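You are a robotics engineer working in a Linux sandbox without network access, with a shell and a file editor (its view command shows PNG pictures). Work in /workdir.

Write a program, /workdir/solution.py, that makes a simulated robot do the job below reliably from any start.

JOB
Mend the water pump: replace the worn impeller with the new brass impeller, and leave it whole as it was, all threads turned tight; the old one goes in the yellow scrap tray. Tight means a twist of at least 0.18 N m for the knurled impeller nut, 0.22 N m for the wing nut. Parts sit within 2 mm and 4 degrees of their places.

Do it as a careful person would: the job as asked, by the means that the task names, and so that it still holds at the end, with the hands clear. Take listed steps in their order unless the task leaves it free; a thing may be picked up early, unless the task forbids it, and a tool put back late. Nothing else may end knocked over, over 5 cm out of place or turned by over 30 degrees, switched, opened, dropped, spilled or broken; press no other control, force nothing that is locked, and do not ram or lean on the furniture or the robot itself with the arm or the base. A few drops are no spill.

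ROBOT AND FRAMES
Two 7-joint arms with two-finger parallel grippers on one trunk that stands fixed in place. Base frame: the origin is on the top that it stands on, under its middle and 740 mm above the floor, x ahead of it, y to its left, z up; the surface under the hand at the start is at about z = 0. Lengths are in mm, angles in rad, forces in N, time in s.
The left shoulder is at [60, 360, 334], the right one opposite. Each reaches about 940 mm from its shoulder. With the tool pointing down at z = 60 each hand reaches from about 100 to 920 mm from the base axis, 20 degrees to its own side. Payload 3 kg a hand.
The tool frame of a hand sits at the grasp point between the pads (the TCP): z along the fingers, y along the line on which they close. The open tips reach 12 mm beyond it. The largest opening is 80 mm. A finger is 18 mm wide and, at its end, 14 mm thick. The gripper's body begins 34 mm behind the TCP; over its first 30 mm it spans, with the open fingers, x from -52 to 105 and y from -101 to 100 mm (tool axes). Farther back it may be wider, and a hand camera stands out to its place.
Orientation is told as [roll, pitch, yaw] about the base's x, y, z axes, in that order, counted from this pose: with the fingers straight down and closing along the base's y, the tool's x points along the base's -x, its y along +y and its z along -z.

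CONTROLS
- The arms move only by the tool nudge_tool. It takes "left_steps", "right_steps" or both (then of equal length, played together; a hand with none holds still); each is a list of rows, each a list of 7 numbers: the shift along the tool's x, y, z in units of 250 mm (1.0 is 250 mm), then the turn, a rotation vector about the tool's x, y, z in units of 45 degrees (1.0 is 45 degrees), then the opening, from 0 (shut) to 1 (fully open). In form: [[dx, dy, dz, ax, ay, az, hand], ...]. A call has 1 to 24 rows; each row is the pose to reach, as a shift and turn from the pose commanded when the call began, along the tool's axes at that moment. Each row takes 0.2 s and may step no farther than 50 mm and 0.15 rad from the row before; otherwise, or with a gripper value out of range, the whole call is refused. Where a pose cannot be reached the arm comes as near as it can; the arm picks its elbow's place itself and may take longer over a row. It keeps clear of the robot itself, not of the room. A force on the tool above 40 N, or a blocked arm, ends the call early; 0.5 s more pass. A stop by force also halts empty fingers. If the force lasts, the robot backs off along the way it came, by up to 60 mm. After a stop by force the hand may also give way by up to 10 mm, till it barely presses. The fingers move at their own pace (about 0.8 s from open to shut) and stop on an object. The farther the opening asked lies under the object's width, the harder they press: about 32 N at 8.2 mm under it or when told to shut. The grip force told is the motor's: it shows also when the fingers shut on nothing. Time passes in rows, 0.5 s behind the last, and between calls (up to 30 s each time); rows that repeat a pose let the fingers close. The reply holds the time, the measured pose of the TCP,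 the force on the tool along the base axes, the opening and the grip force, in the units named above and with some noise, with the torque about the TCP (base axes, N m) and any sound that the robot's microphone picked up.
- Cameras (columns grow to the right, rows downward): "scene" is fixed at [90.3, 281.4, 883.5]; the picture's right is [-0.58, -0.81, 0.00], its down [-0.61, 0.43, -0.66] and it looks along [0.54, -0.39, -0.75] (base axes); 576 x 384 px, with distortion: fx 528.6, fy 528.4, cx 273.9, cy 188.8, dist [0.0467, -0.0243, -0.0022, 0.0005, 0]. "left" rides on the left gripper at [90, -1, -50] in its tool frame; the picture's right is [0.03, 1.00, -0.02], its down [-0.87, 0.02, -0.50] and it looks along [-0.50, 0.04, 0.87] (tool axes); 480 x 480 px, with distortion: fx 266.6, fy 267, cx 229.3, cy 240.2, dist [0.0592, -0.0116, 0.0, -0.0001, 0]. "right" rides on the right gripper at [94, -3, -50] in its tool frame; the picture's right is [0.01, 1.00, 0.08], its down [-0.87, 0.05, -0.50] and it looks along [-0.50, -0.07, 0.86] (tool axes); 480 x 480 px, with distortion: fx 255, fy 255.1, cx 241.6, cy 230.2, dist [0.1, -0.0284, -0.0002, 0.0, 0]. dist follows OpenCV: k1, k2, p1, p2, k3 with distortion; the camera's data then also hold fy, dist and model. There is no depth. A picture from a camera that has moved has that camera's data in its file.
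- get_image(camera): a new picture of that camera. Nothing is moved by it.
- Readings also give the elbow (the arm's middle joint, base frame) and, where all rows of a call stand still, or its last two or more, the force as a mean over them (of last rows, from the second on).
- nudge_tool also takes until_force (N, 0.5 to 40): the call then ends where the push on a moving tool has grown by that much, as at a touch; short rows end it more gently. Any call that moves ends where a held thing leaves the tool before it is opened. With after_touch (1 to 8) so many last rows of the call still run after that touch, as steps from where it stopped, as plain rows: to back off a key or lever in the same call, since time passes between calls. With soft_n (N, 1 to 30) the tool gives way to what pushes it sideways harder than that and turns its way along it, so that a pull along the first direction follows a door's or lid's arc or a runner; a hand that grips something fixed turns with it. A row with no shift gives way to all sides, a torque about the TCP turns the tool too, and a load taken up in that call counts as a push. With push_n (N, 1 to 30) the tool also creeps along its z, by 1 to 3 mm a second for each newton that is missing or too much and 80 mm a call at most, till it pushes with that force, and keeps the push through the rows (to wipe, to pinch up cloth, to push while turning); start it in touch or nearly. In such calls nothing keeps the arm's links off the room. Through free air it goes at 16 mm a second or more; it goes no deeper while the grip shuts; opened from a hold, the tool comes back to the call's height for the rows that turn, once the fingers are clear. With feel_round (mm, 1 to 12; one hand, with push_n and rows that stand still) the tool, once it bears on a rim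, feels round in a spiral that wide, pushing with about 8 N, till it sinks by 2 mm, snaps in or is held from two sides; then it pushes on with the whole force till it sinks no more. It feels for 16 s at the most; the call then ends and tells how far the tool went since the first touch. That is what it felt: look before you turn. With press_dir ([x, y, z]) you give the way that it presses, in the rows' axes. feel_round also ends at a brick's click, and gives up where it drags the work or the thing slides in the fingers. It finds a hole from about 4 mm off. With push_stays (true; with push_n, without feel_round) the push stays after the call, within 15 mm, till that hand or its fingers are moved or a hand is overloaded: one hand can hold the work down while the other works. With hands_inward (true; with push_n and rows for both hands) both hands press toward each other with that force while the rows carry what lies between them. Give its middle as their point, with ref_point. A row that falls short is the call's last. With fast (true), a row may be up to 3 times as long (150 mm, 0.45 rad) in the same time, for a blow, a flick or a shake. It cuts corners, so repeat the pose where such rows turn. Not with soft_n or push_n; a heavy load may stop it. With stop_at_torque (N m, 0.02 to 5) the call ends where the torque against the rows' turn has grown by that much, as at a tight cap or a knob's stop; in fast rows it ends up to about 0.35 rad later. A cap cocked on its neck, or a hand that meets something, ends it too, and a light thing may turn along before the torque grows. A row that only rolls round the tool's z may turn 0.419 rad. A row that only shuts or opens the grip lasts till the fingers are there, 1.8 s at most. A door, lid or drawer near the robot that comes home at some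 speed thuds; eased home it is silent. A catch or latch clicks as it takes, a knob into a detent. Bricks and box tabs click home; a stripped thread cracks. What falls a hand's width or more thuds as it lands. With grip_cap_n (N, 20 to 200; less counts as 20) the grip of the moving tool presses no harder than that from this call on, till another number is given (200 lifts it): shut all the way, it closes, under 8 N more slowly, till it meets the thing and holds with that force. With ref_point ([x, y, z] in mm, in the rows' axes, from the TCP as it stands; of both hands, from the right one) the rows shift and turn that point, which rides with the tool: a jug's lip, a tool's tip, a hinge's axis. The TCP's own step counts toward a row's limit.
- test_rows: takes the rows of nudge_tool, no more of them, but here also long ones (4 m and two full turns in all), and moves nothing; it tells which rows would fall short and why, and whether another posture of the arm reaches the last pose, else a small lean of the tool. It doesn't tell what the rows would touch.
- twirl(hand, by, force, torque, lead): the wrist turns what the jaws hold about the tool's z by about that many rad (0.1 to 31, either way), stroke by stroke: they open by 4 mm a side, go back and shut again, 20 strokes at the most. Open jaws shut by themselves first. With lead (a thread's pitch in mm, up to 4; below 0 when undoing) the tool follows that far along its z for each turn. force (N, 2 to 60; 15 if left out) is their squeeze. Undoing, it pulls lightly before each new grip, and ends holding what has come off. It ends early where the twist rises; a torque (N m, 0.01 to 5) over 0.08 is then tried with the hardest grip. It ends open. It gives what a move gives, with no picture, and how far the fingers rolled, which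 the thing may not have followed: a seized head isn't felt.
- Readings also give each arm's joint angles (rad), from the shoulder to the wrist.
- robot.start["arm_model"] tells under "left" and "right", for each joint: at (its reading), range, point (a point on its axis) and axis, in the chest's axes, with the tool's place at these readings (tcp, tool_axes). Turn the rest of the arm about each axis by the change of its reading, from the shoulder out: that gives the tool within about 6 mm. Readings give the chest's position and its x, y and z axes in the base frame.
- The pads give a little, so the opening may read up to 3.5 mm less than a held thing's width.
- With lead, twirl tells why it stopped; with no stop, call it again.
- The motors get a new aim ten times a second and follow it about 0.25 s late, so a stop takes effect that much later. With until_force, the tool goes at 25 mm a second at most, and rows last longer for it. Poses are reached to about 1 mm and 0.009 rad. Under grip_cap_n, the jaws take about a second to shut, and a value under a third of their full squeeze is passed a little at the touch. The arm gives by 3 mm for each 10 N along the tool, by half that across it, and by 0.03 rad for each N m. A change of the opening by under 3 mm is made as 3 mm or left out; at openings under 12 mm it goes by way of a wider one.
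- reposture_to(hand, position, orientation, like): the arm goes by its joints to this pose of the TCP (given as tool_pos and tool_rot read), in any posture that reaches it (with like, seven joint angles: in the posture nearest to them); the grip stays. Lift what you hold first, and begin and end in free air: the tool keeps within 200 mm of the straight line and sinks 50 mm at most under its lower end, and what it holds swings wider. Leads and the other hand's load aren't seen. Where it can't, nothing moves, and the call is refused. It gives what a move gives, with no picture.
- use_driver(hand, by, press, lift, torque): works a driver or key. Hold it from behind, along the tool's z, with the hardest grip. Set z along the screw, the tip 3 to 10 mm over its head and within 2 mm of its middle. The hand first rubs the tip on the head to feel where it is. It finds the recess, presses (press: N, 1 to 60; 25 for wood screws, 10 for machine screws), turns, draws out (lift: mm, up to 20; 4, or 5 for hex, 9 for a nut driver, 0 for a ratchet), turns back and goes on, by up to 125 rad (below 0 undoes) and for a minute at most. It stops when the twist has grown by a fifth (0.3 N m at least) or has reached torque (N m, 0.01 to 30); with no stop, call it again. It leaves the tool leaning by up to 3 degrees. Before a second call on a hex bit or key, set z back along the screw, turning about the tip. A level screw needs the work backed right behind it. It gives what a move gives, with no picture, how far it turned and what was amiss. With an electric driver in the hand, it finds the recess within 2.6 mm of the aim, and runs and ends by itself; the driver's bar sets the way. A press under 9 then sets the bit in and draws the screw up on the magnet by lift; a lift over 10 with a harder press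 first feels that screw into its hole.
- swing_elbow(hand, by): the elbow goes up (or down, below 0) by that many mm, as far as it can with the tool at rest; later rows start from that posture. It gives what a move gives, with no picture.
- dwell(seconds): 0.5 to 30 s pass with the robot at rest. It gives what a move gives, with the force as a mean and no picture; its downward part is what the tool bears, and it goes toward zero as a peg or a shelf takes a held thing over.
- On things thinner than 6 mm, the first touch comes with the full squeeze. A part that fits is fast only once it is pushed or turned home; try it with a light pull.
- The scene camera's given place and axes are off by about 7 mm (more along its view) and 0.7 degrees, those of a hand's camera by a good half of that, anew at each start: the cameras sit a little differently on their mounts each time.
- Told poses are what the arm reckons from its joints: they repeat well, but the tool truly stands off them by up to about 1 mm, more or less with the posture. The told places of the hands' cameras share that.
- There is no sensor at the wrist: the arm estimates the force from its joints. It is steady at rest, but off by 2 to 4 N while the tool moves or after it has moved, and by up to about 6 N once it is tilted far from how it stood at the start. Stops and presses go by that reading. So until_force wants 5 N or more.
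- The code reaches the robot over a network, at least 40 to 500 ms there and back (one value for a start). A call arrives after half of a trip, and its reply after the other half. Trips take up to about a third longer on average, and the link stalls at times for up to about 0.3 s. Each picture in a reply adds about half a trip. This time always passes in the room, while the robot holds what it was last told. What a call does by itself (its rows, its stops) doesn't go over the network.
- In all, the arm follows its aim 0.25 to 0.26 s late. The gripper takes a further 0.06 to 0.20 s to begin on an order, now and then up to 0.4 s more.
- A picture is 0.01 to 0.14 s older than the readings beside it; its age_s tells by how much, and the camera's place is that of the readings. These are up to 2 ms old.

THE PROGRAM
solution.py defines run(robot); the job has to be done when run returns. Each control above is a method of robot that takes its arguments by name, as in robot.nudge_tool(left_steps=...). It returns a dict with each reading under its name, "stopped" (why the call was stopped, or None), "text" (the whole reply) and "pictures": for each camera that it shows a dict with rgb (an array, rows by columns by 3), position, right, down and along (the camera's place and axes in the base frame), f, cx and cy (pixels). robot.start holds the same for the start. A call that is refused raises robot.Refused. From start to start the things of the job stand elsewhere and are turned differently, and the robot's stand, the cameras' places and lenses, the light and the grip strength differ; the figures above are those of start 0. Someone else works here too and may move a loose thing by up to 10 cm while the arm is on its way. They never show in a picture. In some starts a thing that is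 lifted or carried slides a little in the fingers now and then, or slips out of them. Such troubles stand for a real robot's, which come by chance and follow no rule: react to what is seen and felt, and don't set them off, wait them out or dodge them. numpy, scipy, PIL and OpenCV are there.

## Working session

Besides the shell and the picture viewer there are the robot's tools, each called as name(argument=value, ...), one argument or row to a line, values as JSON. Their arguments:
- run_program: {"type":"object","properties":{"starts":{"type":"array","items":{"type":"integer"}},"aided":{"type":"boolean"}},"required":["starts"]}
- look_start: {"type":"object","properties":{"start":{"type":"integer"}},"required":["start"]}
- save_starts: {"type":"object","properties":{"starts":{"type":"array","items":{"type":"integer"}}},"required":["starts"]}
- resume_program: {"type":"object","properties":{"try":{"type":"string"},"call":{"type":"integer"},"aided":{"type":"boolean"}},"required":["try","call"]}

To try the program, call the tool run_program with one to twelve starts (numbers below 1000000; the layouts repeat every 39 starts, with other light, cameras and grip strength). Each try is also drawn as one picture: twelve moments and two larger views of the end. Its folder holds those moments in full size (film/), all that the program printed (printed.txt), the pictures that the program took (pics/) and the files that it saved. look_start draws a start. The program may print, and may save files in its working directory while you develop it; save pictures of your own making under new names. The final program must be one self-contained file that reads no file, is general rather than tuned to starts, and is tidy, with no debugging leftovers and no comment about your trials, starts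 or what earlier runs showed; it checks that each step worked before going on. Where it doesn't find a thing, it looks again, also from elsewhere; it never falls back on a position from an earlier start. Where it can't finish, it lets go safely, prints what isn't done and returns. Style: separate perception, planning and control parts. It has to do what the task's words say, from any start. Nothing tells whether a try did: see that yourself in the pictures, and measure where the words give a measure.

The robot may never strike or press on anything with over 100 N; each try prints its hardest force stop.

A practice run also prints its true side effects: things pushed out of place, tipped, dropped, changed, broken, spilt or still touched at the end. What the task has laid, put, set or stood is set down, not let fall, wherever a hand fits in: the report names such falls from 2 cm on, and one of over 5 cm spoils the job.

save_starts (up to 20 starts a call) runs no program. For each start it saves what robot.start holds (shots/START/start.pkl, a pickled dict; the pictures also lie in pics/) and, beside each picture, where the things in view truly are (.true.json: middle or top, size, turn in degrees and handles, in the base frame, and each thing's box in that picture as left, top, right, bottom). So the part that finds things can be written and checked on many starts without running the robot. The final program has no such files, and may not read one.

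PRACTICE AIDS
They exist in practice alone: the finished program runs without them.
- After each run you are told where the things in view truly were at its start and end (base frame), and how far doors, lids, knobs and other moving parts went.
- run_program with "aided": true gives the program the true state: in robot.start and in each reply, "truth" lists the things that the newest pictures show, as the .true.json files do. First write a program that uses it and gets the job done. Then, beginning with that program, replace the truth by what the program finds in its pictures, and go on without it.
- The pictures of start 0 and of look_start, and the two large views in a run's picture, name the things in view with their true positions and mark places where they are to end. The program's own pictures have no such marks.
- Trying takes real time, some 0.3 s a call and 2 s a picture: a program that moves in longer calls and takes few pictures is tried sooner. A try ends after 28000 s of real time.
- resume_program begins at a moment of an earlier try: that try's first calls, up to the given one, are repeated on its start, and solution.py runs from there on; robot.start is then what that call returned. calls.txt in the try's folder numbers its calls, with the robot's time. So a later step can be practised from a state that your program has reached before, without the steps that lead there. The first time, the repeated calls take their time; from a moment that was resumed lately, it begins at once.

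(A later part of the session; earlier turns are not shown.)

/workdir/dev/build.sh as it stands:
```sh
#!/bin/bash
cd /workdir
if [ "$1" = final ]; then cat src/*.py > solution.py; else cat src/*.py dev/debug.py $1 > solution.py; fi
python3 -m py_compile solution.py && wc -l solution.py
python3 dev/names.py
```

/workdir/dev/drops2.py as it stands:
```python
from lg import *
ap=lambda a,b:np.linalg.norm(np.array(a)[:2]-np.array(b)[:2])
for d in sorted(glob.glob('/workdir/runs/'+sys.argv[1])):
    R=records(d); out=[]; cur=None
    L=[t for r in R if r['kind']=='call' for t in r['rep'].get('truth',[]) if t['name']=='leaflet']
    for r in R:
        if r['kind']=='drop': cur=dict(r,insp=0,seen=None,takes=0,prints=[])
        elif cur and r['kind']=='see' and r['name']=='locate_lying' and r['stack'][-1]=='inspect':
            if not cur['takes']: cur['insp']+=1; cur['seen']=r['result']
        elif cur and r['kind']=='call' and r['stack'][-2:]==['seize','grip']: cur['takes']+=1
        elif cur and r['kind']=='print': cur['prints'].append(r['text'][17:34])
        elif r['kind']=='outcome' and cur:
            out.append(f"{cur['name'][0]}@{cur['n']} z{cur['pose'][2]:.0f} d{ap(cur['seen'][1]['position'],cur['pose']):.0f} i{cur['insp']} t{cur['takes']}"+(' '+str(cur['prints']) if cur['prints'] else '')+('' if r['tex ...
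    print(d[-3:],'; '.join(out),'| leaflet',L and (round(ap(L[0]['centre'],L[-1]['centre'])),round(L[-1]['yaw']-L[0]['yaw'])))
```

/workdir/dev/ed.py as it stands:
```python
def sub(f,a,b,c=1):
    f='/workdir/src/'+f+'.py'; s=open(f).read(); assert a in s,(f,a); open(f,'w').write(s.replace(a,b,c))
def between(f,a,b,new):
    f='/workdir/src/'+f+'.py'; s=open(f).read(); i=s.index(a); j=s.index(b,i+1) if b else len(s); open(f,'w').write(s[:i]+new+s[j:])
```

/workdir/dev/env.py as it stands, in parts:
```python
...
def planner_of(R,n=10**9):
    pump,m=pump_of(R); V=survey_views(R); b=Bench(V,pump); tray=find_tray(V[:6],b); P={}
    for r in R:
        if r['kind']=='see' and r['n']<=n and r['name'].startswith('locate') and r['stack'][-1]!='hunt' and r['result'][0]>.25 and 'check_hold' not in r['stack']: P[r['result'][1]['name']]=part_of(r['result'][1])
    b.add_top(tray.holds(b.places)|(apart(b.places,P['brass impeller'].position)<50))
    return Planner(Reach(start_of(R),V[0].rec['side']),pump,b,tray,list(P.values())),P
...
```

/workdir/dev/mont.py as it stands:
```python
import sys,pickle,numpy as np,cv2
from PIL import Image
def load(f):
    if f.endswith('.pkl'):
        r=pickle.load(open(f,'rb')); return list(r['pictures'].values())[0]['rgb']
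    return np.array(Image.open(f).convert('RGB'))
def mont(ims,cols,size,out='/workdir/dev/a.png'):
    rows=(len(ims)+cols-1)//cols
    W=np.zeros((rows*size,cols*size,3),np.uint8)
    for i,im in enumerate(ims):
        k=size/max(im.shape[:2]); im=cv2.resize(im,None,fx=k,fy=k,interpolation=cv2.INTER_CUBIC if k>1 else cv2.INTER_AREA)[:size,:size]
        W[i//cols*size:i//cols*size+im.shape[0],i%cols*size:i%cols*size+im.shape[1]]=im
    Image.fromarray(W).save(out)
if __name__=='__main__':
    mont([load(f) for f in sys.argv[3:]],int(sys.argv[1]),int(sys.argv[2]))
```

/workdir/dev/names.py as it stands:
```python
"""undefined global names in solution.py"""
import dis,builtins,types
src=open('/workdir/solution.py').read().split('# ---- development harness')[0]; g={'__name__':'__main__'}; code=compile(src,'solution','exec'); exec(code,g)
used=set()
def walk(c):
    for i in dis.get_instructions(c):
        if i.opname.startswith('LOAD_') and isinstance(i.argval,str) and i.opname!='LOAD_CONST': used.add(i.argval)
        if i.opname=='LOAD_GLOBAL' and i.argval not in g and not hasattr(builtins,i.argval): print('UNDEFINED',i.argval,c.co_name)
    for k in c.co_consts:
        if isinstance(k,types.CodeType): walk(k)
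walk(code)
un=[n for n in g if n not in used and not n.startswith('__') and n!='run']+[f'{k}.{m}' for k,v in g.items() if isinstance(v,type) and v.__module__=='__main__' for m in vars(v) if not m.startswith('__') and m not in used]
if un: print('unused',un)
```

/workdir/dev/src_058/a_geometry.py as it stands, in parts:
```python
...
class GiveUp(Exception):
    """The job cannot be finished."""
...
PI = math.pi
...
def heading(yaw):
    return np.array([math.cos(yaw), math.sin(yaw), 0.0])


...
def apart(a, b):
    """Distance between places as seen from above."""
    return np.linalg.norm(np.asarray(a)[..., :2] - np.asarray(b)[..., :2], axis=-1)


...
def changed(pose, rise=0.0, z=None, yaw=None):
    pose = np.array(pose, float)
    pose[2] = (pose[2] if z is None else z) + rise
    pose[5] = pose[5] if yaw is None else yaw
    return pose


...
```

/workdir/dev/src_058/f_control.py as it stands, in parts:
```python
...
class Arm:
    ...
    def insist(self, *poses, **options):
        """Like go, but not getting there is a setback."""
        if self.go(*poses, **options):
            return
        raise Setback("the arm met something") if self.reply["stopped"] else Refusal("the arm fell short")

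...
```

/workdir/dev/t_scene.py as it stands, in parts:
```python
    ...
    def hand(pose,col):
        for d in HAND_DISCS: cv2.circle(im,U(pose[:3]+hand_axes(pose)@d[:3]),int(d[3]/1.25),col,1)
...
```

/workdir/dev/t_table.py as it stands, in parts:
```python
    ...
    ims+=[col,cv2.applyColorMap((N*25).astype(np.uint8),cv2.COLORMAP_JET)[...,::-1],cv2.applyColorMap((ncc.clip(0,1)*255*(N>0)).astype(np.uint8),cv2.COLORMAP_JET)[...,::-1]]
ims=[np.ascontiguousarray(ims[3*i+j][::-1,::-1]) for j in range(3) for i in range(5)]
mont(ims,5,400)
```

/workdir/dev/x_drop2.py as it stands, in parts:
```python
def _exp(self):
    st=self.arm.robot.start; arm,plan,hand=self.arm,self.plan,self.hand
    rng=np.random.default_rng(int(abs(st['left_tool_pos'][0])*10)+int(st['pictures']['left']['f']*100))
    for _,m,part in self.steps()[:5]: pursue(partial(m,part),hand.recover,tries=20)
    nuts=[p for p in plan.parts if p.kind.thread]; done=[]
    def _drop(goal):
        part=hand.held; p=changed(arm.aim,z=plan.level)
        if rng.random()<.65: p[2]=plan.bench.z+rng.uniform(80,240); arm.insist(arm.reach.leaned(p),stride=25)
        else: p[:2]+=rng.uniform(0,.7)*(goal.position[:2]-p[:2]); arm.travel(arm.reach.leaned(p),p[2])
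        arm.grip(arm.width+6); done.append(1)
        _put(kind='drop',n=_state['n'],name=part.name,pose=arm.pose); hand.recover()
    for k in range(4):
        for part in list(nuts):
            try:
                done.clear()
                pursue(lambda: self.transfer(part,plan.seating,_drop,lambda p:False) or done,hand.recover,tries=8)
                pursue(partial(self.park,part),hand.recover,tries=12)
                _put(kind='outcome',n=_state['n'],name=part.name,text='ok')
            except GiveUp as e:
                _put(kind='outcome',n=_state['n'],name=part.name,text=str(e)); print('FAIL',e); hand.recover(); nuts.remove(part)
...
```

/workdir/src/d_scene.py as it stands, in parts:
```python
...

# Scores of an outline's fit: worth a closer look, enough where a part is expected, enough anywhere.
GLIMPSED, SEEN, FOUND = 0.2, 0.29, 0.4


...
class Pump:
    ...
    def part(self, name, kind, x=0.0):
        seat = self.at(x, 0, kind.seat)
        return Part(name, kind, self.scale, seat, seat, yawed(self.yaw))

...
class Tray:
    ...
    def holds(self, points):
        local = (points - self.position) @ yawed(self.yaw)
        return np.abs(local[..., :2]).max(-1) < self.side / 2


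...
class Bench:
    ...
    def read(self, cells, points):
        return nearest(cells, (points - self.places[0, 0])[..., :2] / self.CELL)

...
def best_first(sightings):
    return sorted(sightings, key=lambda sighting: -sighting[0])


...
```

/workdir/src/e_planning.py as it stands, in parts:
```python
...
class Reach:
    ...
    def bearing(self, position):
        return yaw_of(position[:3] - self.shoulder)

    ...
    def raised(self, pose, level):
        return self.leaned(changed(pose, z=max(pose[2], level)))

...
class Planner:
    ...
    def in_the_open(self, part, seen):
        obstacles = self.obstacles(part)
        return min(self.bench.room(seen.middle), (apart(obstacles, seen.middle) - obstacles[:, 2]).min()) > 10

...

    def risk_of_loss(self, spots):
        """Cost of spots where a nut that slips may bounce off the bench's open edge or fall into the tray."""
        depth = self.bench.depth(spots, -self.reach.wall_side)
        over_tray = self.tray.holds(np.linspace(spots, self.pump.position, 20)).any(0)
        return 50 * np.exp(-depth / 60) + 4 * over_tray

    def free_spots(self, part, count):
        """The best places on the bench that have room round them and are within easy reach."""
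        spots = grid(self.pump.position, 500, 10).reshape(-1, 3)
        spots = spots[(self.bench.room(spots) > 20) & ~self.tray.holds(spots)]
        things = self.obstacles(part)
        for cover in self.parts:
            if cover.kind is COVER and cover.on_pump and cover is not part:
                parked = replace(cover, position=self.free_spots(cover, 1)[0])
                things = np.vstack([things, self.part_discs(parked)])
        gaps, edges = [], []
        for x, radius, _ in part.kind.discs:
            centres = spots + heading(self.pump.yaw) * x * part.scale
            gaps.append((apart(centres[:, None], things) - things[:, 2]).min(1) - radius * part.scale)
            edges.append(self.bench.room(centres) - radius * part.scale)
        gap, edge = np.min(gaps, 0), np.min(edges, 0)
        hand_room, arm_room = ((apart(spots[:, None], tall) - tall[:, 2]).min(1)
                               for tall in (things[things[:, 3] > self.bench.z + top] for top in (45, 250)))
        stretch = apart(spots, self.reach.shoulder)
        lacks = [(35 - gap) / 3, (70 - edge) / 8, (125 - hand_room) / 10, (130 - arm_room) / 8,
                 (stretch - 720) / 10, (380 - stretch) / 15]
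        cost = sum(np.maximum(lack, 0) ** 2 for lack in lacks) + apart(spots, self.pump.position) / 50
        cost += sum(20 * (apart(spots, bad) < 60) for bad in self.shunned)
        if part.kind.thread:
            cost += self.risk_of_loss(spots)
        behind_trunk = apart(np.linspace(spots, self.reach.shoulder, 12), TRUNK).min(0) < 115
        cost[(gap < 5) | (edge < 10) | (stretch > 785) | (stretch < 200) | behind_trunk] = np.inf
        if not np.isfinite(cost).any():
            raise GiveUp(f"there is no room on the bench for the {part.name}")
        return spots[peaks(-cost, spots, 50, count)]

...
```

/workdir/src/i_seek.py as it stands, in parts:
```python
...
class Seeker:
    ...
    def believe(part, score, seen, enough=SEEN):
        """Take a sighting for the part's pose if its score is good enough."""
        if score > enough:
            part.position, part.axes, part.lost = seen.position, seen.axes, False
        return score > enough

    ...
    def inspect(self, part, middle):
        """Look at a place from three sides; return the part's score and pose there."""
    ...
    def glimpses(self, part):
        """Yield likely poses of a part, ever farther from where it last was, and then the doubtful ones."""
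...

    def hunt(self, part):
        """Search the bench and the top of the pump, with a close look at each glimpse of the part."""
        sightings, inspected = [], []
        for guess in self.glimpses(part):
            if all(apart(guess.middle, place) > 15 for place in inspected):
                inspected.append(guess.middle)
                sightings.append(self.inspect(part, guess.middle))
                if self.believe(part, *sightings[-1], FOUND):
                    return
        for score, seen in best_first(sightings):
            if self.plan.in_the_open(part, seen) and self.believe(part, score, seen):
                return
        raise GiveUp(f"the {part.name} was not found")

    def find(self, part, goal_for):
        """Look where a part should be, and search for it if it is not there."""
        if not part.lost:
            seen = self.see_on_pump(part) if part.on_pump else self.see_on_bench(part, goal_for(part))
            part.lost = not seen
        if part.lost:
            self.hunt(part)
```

```bash
cd /workdir/dev; sed -i 's/tray=find_tray(V\[:6\],b)/tray=find_tray(V[:6],b,pump.position,600)/' env.py; sed -i 's/Pool(8)/Pool(2)/' insp2.py; timeout 500 python insp2.py '059*' | cut -c1-130 | head -32
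```

```text
true, low
wing nut 0.39 59_start285 1106 0 173 82 False [295. -94.   2.] 89 90
wing nut 0.41 59_start255 794 0 51 51 False [521. -21.   8.] 85 90
rled nut 0.44 59_start289 623 1 141 60 False [427.  23.  10.] 0 0
rled nut 0.44 59_start289 799 1 142 57 False [427.  25.  10.] 0 0
rled nut 0.45 59_start289 978 1 140 60 False [429.  24.  10.] 0 0
wing nut 0.45 59_start289 1280 0 162 65 False [214.  37.   7.] 90 90
rled nut 0.45 59_start289 1359 1 140 60 False [428.  23.  10.] 0 0
123
false, high
rled nut 0.43 59_start272 1143 278 3 0 False [ 571. -349.   14.] 86 40
wing nut 0.42 59_start255 1143 203 5 99 True [ 398. -214.   16.] 105 0
wing nut 0.41 59_start255 1175 203 4 99 True [ 398. -214.   17.] 104 0
wing nut 0.4 59_start255 1436 352 163 13 False [219.   6.  10.] 113 0
rled nut 0.4 59_start272 1157 278 3 0 False [ 571. -349.   16.] 86 40
rled nut 0.4 59_start272 1171 278 3 0 False [ 571. -349.   16.] 86 40
wing nut 0.39 59_start255 1157 202 5 99 True [ 399. -214.   17.] 109 0
wing nut 0.39 59_start255 1189 204 3 97 True [ 398. -216.   21.] 106 0
wing nut 0.38 59_start255 1209 203 4 97 True [ 399. -216.   18.] 116 0
wing nut 0.38 59_start255 1269 203 4 99 True [ 398. -214.   17.] 108 0
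wing nut 0.35 59_start272 981 313 4 109 True [ 398. -361.   14.] 113 0
rled nut 0.35 59_start272 1077 243 4 0 False [ 533. -331.    5.] 91 40
wing nut 0.35 59_start285 1345 142 7 174 False [ 526. -285.    1.] 105 0
wing nut 0.34 59_start255 1248 256 4 0 False [ 465. -328.   15.] 132 0
wing nut 0.34 59_start285 1181 201 -25 134 False [ 607. -259.  141.] 114 0
wing nut 0.33 59_start255 1361 214 -23 148 False [ 693. -174.  154.] 86 0
wing nut 0.33 59_start285 1005 173 -24 139 False [ 602. -260.  140.] 119 123
wing nut 0.33 59_start285 1134 141 117 0 False [171. -27.   6.] 107 90
wing nut 0.33 59_start285 1418 224 -23 100 False [ 642. -267.  142.] 90 0
wing nut 0.32 59_start255 1099 218 -23 145 False [ 698. -177.  152.] 82 0
wing nut 0.32 59_start272 942 410 4 0 False [ 635. -370.   14.] 120 0
wing nut 0.32 59_start285 1017 195 -23 106 False [ 635. -261.  142.] 88 123
```

```bash
cd /workdir/dev; python - <<'E'
from ed import *
between('i_seek','    def hunt(self','    def find(self','''    def hunt(self, part):
        """Search the bench and the top of the pump, with a close look at each glimpse of the part."""
        sightings, inspected = [(0, part)], []
        for guess in self.glimpses(part):
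            if all(apart(guess.middle, place) > 15 for place in inspected):
                inspected.append(guess.middle)
                score, seen = self.inspect(part, guess.middle)
                doubt = 0 if self.plan.in_the_open(part, seen) else CHANCE_FIT
                if self.believe(part, score, seen, FOUND + doubt if part.kind.thread else FOUND):
                    return
                sightings.append((score - doubt, seen))
        if not self.believe(part, *best_first(sightings)[0]):
            raise GiveUp(f"the {part.name} was not found")

''')
sub('d_scene','''enough where a part is expected, enough anywhere.
GLIMPSED, SEEN, FOUND = 0.2, 0.29, 0.4
''','''enough where a part is expected, enough elsewhere.
GLIMPSED, SEEN, FOUND = 0.2, 0.29, 0.4
CHANCE_FIT = 0.09   # what the edges of other things close by may add to a score
''')
between('e_planning','    def risk_of_loss','    def free_spots','''    def risk_of_loss(self, spots, things):
        """Cost of spots from which a nut that slips may bounce off the bench or land on something."""
        depth = self.bench.depth(spots, -self.reach.wall_side)
        ways = np.linspace(spots, self.pump.position, 20)
        wide = things[(things[:, 2] > 35) & (apart(things, self.pump.position) > 50)]
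        over_something = self.tray.holds(ways) | (apart(ways[:, :, None], wide) < wide[:, 2] + 10).any(2)
        return 50 * np.exp(-depth / 60) + 5 * over_something.any(0)

''')
sub('e_planning','self.risk_of_loss(spots)','self.risk_of_loss(spots, things)')
s=open('x_drop2.py').read()
s=s.replace("part=hand.held; p=changed(arm.aim,z=plan.level)","part=hand.held; arm.insist(arm.reach.raised(arm.aim,plan.bench.z+70),stride=25); p=changed(arm.aim,z=plan.level); p[3:5]+=rng.uniform(-.15,.15)*heading(arm.reach.bearing(p)-PI/2)[:2]+rng.normal(size=2)*.04").replace('range(4)','range(3)')
open('x_drop2.py','w').write(s)
E
timeout 280 python t_park.py; ./build.sh dev/x_drop2.py
```

```text
mean risk 0.036 over tray 0.09 no grasp []
  depth [ 60.  80.  90. 180. 290. 330. 390.]
  room [ 64.  74.  82.  97. 124. 153. 206.]
  gap [ 24.  31.  33.  35.  39.  48. 122.]
  tall [ 79.  94. 104. 112. 122. 200. 283.]
  stretch [319. 373. 435. 535. 634. 719. 741.]
  from pump [152. 164. 172. 186. 332. 391. 483.]
2170 solution.py
```

run_program(
  starts=[279,289,278,281,255,272,266,253],
  aided=true,
)

```text
start 279: the program ran to its end; ended at 9159 s after 3535 calls; force stops 3, the hardest at 40 N; side effects: none; picture: runs/060_start279/film.png
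truly, at the start (base frame, mm): new brass impeller middle [457.0, 12.0, 7.0], turned 57.0 degrees; pump inlet cover middle [705.0, -71.0, 172.0], turned -173.0 degrees; knurled impeller nut middle [705.0, -71.0, 173.0], turned 7.0 degrees; wing nut middle [781.0, -62.0, 170.0], turned -42.0 degrees; wing nut middle [630.0, -80.0, 168.0], turned -173.0 degrees; pan top [418.0, -178.0, -4.0], turned -173.0 degrees
truly, at the end (base frame, mm): new brass impeller middle [457.0, 11.0, 7.0], turned 57.0 degrees; pump inlet cover middle [315.0, -31.0, 18.0], turned -173.0 degrees; knurled impeller nut middle [569.0, -314.0, 3.0], turned -76.0 degrees; wing nut middle [531.0, 71.0, 3.0], turned -159.0 degrees; wing nut middle [443.0, -173.0, 8.0], turned -99.0 degrees; worn impeller middle [415.0, -181.0, 11.0], turned 180.0 degrees; pan top [415.0, -178.0, -4.0], turned -174.0 degrees; yellow scrap tray middle [415.0, -178.0, 6.0], turned -174.0 degrees
1613 FAIL the hand cannot get at the knurled nut
3375 FAIL the first wing nut was not found

start 289: the program ran to its end; ended at 17518 s after 7078 calls; force stops 0; side effects: wp nut on the floor; wp wing0 on the floor; wp wing1 on the floor; picture: runs/060_start289/film.png
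truly, at the start (base frame, mm): new brass impeller middle [449.0, -65.0, 14.0], turned 99.0 degrees; pump inlet cover middle [607.0, -156.0, 174.0], turned 176.0 degrees; knurled impeller nut middle [607.0, -156.0, 174.0], turned 150.0 degrees; wing nut middle [680.0, -161.0, 171.0], turned -78.0 degrees; wing nut middle [534.0, -151.0, 171.0], turned 31.0 degrees; pan top [400.0, -207.0, 3.0], turned 168.0 degrees; leaflet middle [549.0, -431.0, 142.0], turned 176.0 degrees
truly, at the end (base frame, mm): new brass impeller middle [449.0, -65.0, 14.0], turned 99.0 degrees; pump inlet cover middle [287.0, -37.0, 24.0], turned 176.0 degrees; knurled impeller nut middle [554.0, 643.0, -729.0], turned -46.0 degrees; wing nut middle [-307.0, -440.0, -730.0], turned 164.0 degrees; wing nut middle [614.0, 119.0, -733.0], turned -128.0 degrees; worn impeller middle [376.0, -241.0, 17.0], turned -126.0 degrees; pan top [376.0, -241.0, 3.0], turned 162.0 degrees; leaflet middle [549.0, -443.0, 142.0], turned 178.0 degrees; yellow scrap tray middle [376.0, -241.0, 13.0], turned 162.0 degrees
3275 FAIL the hand cannot get at the first wing nut
6196 FAIL the knurled nut was not found
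7076 FAIL the second wing nut was not found

start 278: the program ran to its end; ended at 5590 s after 2307 calls; force stops 1, the hardest at 40 N; side effects: wp nut was dropped, not set down; picture: runs/060_start278/film.png
truly, at the start (base frame, mm): new brass impeller middle [562.0, 323.0, 11.0], turned 83.0 degrees; pump inlet cover middle [757.0, 337.0, 172.0], turned -145.0 degrees; knurled impeller nut middle [757.0, 337.0, 172.0], turned -145.0 degrees; wing nut middle [818.0, 380.0, 169.0], turned 118.0 degrees; wing nut middle [696.0, 295.0, 168.0], turned -145.0 degrees; pan top [574.0, 99.0, 0.0], turned -127.0 degrees
truly, at the end (base frame, mm): new brass impeller middle [562.0, 323.0, 11.0], turned 83.0 degrees; pump inlet cover middle [437.0, 218.0, 22.0], turned -146.0 degrees; knurled impeller nut middle [472.0, 10.0, 6.0], turned 128.0 degrees; wing nut middle [617.0, 227.0, 7.0], turned 30.0 degrees; wing nut middle [819.0, -96.0, 4.0], turned 148.0 degrees; worn impeller middle [574.0, 95.0, 14.0], turned 180.0 degrees; pan top [574.0, 98.0, 0.0], turned -127.0 degrees; yellow scrap tray middle [574.0, 98.0, 11.0], turned -127.0 degrees
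940 FAIL the first wing nut was not found

start 281: the program ran to its end; ended at 5824 s after 2168 calls; force stops 0; side effects: wp nut was dropped, not set down; picture: runs/060_start281/film.png
truly, at the start (base frame, mm): new brass impeller middle [471.0, 48.0, 11.0], turned -100.0 degrees; pump inlet cover middle [739.0, -4.0, 169.0], turned -170.0 degrees; knurled impeller nut middle [739.0, -4.0, 170.0], turned -100.0 degrees; wing nut middle [811.0, 9.0, 166.0], turned 138.0 degrees; wing nut middle [667.0, -17.0, 167.0], turned 91.0 degrees; pan top [552.0, -94.0, 0.0], turned -176.0 degrees; leaflet middle [793.0, -279.0, 137.0], turned -171.0 degrees
truly, at the end (base frame, mm): new brass impeller middle [472.0, 48.0, 11.0], turned -101.0 degrees; pump inlet cover middle [360.0, -45.0, 21.0], turned -170.0 degrees; knurled impeller nut middle [365.0, -179.0, 6.0], turned -59.0 degrees; wing nut middle [709.0, 156.0, 7.0], turned 168.0 degrees; wing nut middle [549.0, 116.0, 7.0], turned -60.0 degrees; worn impeller middle [554.0, -95.0, 15.0], turned 150.0 degrees; pan top [552.0, -94.0, 0.0], turned -176.0 degrees; yellow scrap tray middle [552.0, -94.0, 12.0], turned -176.0 degrees; leaflet middle [793.0, -279.0, 137.0], turned -171.0 degrees

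start 255: the program ran to its end; ended at 7914 s after 3420 calls; force stops 0; side effects: wp nut on the floor; wp wing1 on the floor; wp nut was dropped, not set down; wp cover was dropped, not set down; picture: runs/060_start255/film.png
truly, at the start (base frame, mm): new brass impeller middle [648.0, -46.0, 14.0], turned 137.0 degrees; pump inlet cover middle [677.0, -209.0, 168.0], turned 178.0 degrees; knurled impeller nut middle [677.0, -209.0, 168.0], turned 178.0 degrees; wing nut middle [749.0, -211.0, 164.0], turned 178.0 degrees; wing nut middle [606.0, -207.0, 164.0], turned 178.0 degrees; pan top [438.0, -142.0, 4.0], turned 106.0 degrees; leaflet middle [561.0, -420.0, 143.0], turned 177.0 degrees; yellow scrap tray middle [438.0, -142.0, 15.0], turned 106.0 degrees
truly, at the end (base frame, mm): new brass impeller middle [647.0, -46.0, 14.0], turned 137.0 degrees; pump inlet cover middle [288.0, -28.0, 24.0], turned 178.0 degrees; wing nut middle [366.0, -198.0, 8.0], turned 139.0 degrees; wing nut middle [-343.0, 2360.0, -732.0], turned 119.0 degrees; worn impeller middle [438.0, -144.0, 18.0], turned 179.0 degrees; pan top [438.0, -142.0, 4.0], turned 106.0 degrees; leaflet middle [561.0, -420.0, 143.0], turned 177.0 degrees; yellow scrap tray middle [438.0, -142.0, 15.0], turned 106.0 degrees
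892 FAIL the hand cannot get at the second wing nut
3142 FAIL the hand cannot get at the first wing nut
3418 FAIL the knurled nut was not found

start 272: the program ran to its end; ended at 4014 s after 1825 calls; force stops 1, the hardest at 40 N; side effects: wp nut was dropped, not set down; picture: runs/060_start272/film.png
truly, at the start (base frame, mm): new brass impeller middle [388.0, -126.0, 12.0], turned -49.0 degrees; pump inlet cover middle [643.0, -246.0, 166.0], turned 175.0 degrees; knurled impeller nut middle [643.0, -246.0, 166.0], turned -73.0 degrees; wing nut middle [713.0, -252.0, 162.0], turned -69.0 degrees; wing nut middle [572.0, -240.0, 163.0], turned 141.0 degrees; pan top [336.0, -287.0, 2.0], turned 173.0 degrees
truly, at the end (base frame, mm): new brass impeller middle [388.0, -126.0, 12.0], turned -49.0 degrees; pump inlet cover middle [532.0, -86.0, 22.0], turned 176.0 degrees; knurled impeller nut middle [463.0, -196.0, 8.0], turned -22.0 degrees; wing nut middle [353.0, -28.0, 8.0], turned 16.0 degrees; wing nut middle [600.0, -155.0, 7.0], turned 49.0 degrees; worn impeller middle [358.0, -283.0, 16.0], turned 148.0 degrees; yellow scrap tray middle [336.0, -287.0, 12.0], turned 173.0 degrees; leaflet middle [698.0, -473.0, 132.0], turned 162.0 degrees
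1267 FAIL the hand cannot get at the first wing nut

start 266: the program ran to its end; ended at 3714 s after 1608 calls; force stops 9, the hardest at 159 N; side effects: none; picture: runs/060_start266/film.png
truly, at the start (base frame, mm): new brass impeller middle [13.0, -146.0, 5.0], turned -71.0 degrees; pump inlet cover middle [183.0, 42.0, 153.0], turned -97.0 degrees; knurled impeller nut middle [183.0, 42.0, 155.0], turned 141.0 degrees; wing nut middle [192.0, 110.0, 150.0], turned -78.0 degrees; wing nut middle [175.0, -25.0, 151.0], turned 14.0 degrees; pan top [242.0, -232.0, -4.0], turned -83.0 degrees; leaflet middle [448.0, 88.0, 132.0], turned -96.0 degrees; yellow scrap tray middle [242.0, -232.0, 7.0], turned -83.0 degrees
truly, at the end (base frame, mm): new brass impeller middle [13.0, -146.0, 5.0], turned -71.0 degrees; pump inlet cover middle [282.0, 334.0, 15.0], turned -97.0 degrees; knurled impeller nut middle [545.0, -258.0, 3.0], turned 11.0 degrees; wing nut middle [444.0, -247.0, -1.0], turned -2.0 degrees; wing nut middle [407.0, -351.0, -1.0], turned -154.0 degrees; worn impeller middle [257.0, -223.0, 9.0], turned -165.0 degrees; pan top [242.0, -232.0, -4.0], turned -83.0 degrees; yellow scrap tray middle [242.0, -232.0, 7.0], turned -83.0 degrees; leaflet middle [448.0, 88.0, 132.0], turned -96.0 degrees
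660 FAIL the hand cannot get at the first wing nut
1235 FAIL the arm met something
1557 FAIL the hand cannot get at the second wing nut

start 253: the program ran to its end; ended at 4341 s after 1787 calls; force stops 0; side effects: none; picture: runs/060_start253/film.png
truly, at the start (base frame, mm): new brass impeller middle [507.0, -146.0, 7.0], turned -12.0 degrees; pump inlet cover middle [644.0, -238.0, 154.0], turned 176.0 degrees; knurled impeller nut middle [644.0, -238.0, 155.0], turned -131.0 degrees; wing nut middle [711.0, -243.0, 150.0], turned 176.0 degrees; wing nut middle [576.0, -233.0, 150.0], turned 176.0 degrees; pan top [326.0, -236.0, -2.0], turned 171.0 degrees
truly, at the end (base frame, mm): new brass impeller middle [504.0, -144.0, 7.0], turned -6.0 degrees; pump inlet cover middle [373.0, -79.0, 17.0], turned 176.0 degrees; knurled impeller nut middle [522.0, -312.0, 5.0], turned 87.0 degrees; wing nut middle [572.0, -78.0, 3.0], turned 148.0 degrees; wing nut middle [744.0, -108.0, 3.0], turned -52.0 degrees; worn impeller middle [341.0, -229.0, 11.0], turned 150.0 degrees; pan top [326.0, -236.0, -2.0], turned 171.0 degrees; yellow scrap tray middle [326.0, -236.0, 10.0], turned 171.0 degrees; leaflet middle [679.0, -481.0, 131.0], turned 172.0 degrees
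1468 FAIL the hand cannot get at the knurled nut
```

```bash
cd /workdir/dev; ./build.sh final; python drops2.py '060*' | cut -c1-700
```

```text
2088 solution.py
253 f@539 z109 d44 i1 t3 ['the fingers misse']; s@677 z207 d85 i1 t7 ['the part slipped ']; k@950 z180 d43 i1 t1; f@1015 z208 d112 i1 t3 ['the fingers misse']; s@1166 z120 d61 i1 t2; k@1288 z218 d103 i12 t0 ['the hand cannot g', 'the hand cannot g', 'the hand cannot g', 'the hand cannot g', 'the hand cannot g', 'the hand cannot g', 'the hand cannot g', 'the hand cannot g', 'the hand cannot g', 'the hand cannot g', 'the hand cannot g', 'the hand cannot g'] FAIL; f@1486 z218 d123 i1 t3 ['the part slipped ']; s@1617 z219 d97 i1 t4 | leaflet (0, 0)
255 f@573 z169 d29 i1 t3 ['the part slipped ']; s@726 z152 d64 i12 t0 ['the hand cannot g', 'the hand cannot g', 'the hand cannot g', 'the hand cannot g', 'the hand cannot g', 'the hand cannot g', 'the hand cannot g', 'the hand cannot g', 'the hand cannot g', 'the hand cannot g', 'the hand cannot g', 'the hand cannot g'] FAIL; k@908 z232 d32 i1 t1; f@1016 z93 d18 i1 t5 ['the part slipped ', 'the part slipped ', 'the hand cannot g', 'the hand cannot g', 'the hand cannot g', 'the hand cannot g', 'the fingers misse', 'the hand cannot g', 'the hand cannot g', 'the hand cannot g'] FAIL; k@3195 z228 d340 i15 t0 FAIL | leaflet (0, 0)
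266 f@440 z78 d35 i12 t0 ['the hand cannot g', 'the arm met somet', 'the hand cannot g', 'the hand cannot g', 'the arm met somet', 'the hand cannot g', 'the hand cannot g', 'the hand cannot g', 'the hand cannot g', 'the hand cannot g', 'the hand cannot g', 'the hand cannot g'] FAIL; s@679 z243 d1 i1 t1; k@753 z142 d848 i28 t0 ['the arm met somet', 'the arm met somet', 'the arm met somet', 'the arm met somet', 'the arm met somet', 'the arm met somet', 'the arm met somet', 'the arm met somet', 'the arm met somet', 'the arm met somet', 'the arm met somet', 'the arm met somet'] FAIL; s@1251 z204 d2 i1 t1; s@1319 z71 d63 i1 t2 ['the arm met somet', 'the hand cannot g', 'the hand cannot g', 'the h
272 f@591 z230 d1 i1 t1; s@654 z230 d178 i1 t1; k@722 z230 d49 i1 t2; f@838 z213 d131 i30 t0 ['the hand cannot g', 'the hand cannot g', 'the hand cannot g', 'the hand cannot g', 'the hand cannot g', 'the hand cannot g', 'the hand cannot g', 'the hand cannot g', 'the hand cannot g', 'the hand cannot g', 'the hand cannot g', 'the hand cannot g'] FAIL; s@1283 z78 d30 i1 t3 ['the part slipped ']; k@1493 z169 d51 i1 t2; s@1657 z230 d143 i1 t2; k@1775 z101 d9 i1 t1 | leaflet (0, 0)
278 f@543 z201 d441 i25 t0 FAIL; s@957 z160 d73 i1 t9; k@1327 z226 d57 i1 t2; s@1440 z205 d96 i1 t2 ['the part slipped ']; k@1556 z237 d178 i4 t2; s@1712 z80 d18 i1 t4 ['the second wing n', 'the part slipped ']; k@2246 z183 d97 i1 t1 | leaflet (0, 0)
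279 f@881 z98 d1 i1 t2 ['the part slipped ']; s@982 z78 d67 i2 t10 ['the hand cannot g', 'the fingers misse', 'the fingers misse', 'the part slipped ']; k@1435 z238 d149 i12 t0 ['the hand cannot g', 'the hand cannot g', 'the hand cannot g', 'the hand cannot g', 'the hand cannot g', 'the hand cannot g', 'the hand cannot g', 'the hand cannot g', 'the hand cannot g', 'the hand cannot g', 'the hand cannot g', 'the hand cannot g'] FAIL; f@1630 z76 d51 i1 t4; s@1857 z154 d54 i1 t3 ['the fingers misse']; f@2010 z175 d54 i1 t5 ['the part slipped ', 'the hand cannot g', 'the fingers misse'] FAIL; s@3393 z237 d182 i1 t3 | leaflet (4, 0)
281 f@393 z180 d317 i32 t1; s@909 z130 d69 i1 t3 ['the part slipped ', 'the arm met somet', 'the arm met somet', 'the arm met somet']; k@1089 z234 d110 i1 t2; f@1199 z215 d51 i1 t2; s@1321 z234 d108 i1 t6; k@1585 z127 d6 i1 t1; f@1647 z117 d1 i1 t1; s@1709 z234 d93 i1 t1; k@1786 z139 d222 i23 t1 | leaflet (0, 0)
289 f@392 z239 d259 i54 t6 ['the hand cannot g', 'the hand cannot g', 'the fingers misse', 'the fingers misse', 'the hand cannot g', 'the fingers misse', 'the fingers misse', 'the fingers misse', 'the hand cannot g', 'the hand cannot g', 'the fingers misse', 'the hand cannot g'] FAIL; s@3290 z103 d19 i1 t9 ['the part slipped ', 'the part slipped ']; k@3654 z80 d31 i1 t2 ['the part slipped ']; s@3747 z118 d37 i1 t1; k@3828 z239 d100 i131 t1 ['the hand cannot g', 'the hand cannot g', 'the arm met somet', 'the arm met somet', 'the fingers misse'] FAIL; s@6212 z82 d377 i26 t1 ['the fingers misse'] FAIL | leaflet (12, 2)
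```

```bash
cd /workdir; ls; ls dev src; wc -l src/*.py
```

```text
__pycache__
dev
pics
runs
shots
solution.py
src
start0
dev:
a.png
bmap.py
build.sh
coff.py
debug.py
drops2.py
e1.py
ed.py
elb2.py
elbow.py
env.py
final_048.py
final_054.py
final_057.py
final_058.py
inside.py
inside_048.png
inside_050.png
inside_051.png
inside_052.png
inside_054.png
insp2.py
iyaw.py
jt.py
lg.py
lib0.py
mk.py
mont.py
names.py
ok.py
p0.py
prints.py
replay.py
scenes0.png
scenes1.png
scores.py
slips.py
slips2.py
src_044
src_046
src_048
src_054
src_058
stale.py
summ.py
t1.py
t2.py
t3.py
t_279.py
t_279b.py
t_289.py
t_b.py
t_bench.py
t_blob.py
t_coarse.py
t_ik.py
t_meas.py
t_out.py
t_park.py
t_parts.py
t_pump.py
t_q.py
t_scene.py
t_spot.py
t_stray.py
t_table.py
t_tray.py
t_tray2.py
t_tray3.py
t_tray4.py
t_tray5.py
t_tray6.py
t_wing.py
tight.py
tight2.py
tight3.py
torq.py
vane.py
vane2.py
wall.py
x1.py
x_drop.py
x_drop2.py
x_move.py
x_rows.py
x_tray.py
x_yaw.py

src:
a_geometry.py
b_shapes.py
c_vision.py
d_scene.py
e_planning.py
f_control.py
g_survey.py
h_hand.py
i_seek.py
j_nuts.py
k_job.py
  102 src/a_geometry.py
  156 src/b_shapes.py
  157 src/c_vision.py
  434 src/d_scene.py
  448 src/e_planning.py
  173 src/f_control.py
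   82 src/g_survey.py
  145 src/h_hand.py
  140 src/i_seek.py
  139 src/j_nuts.py
  112 src/k_job.py
 2088 total
```

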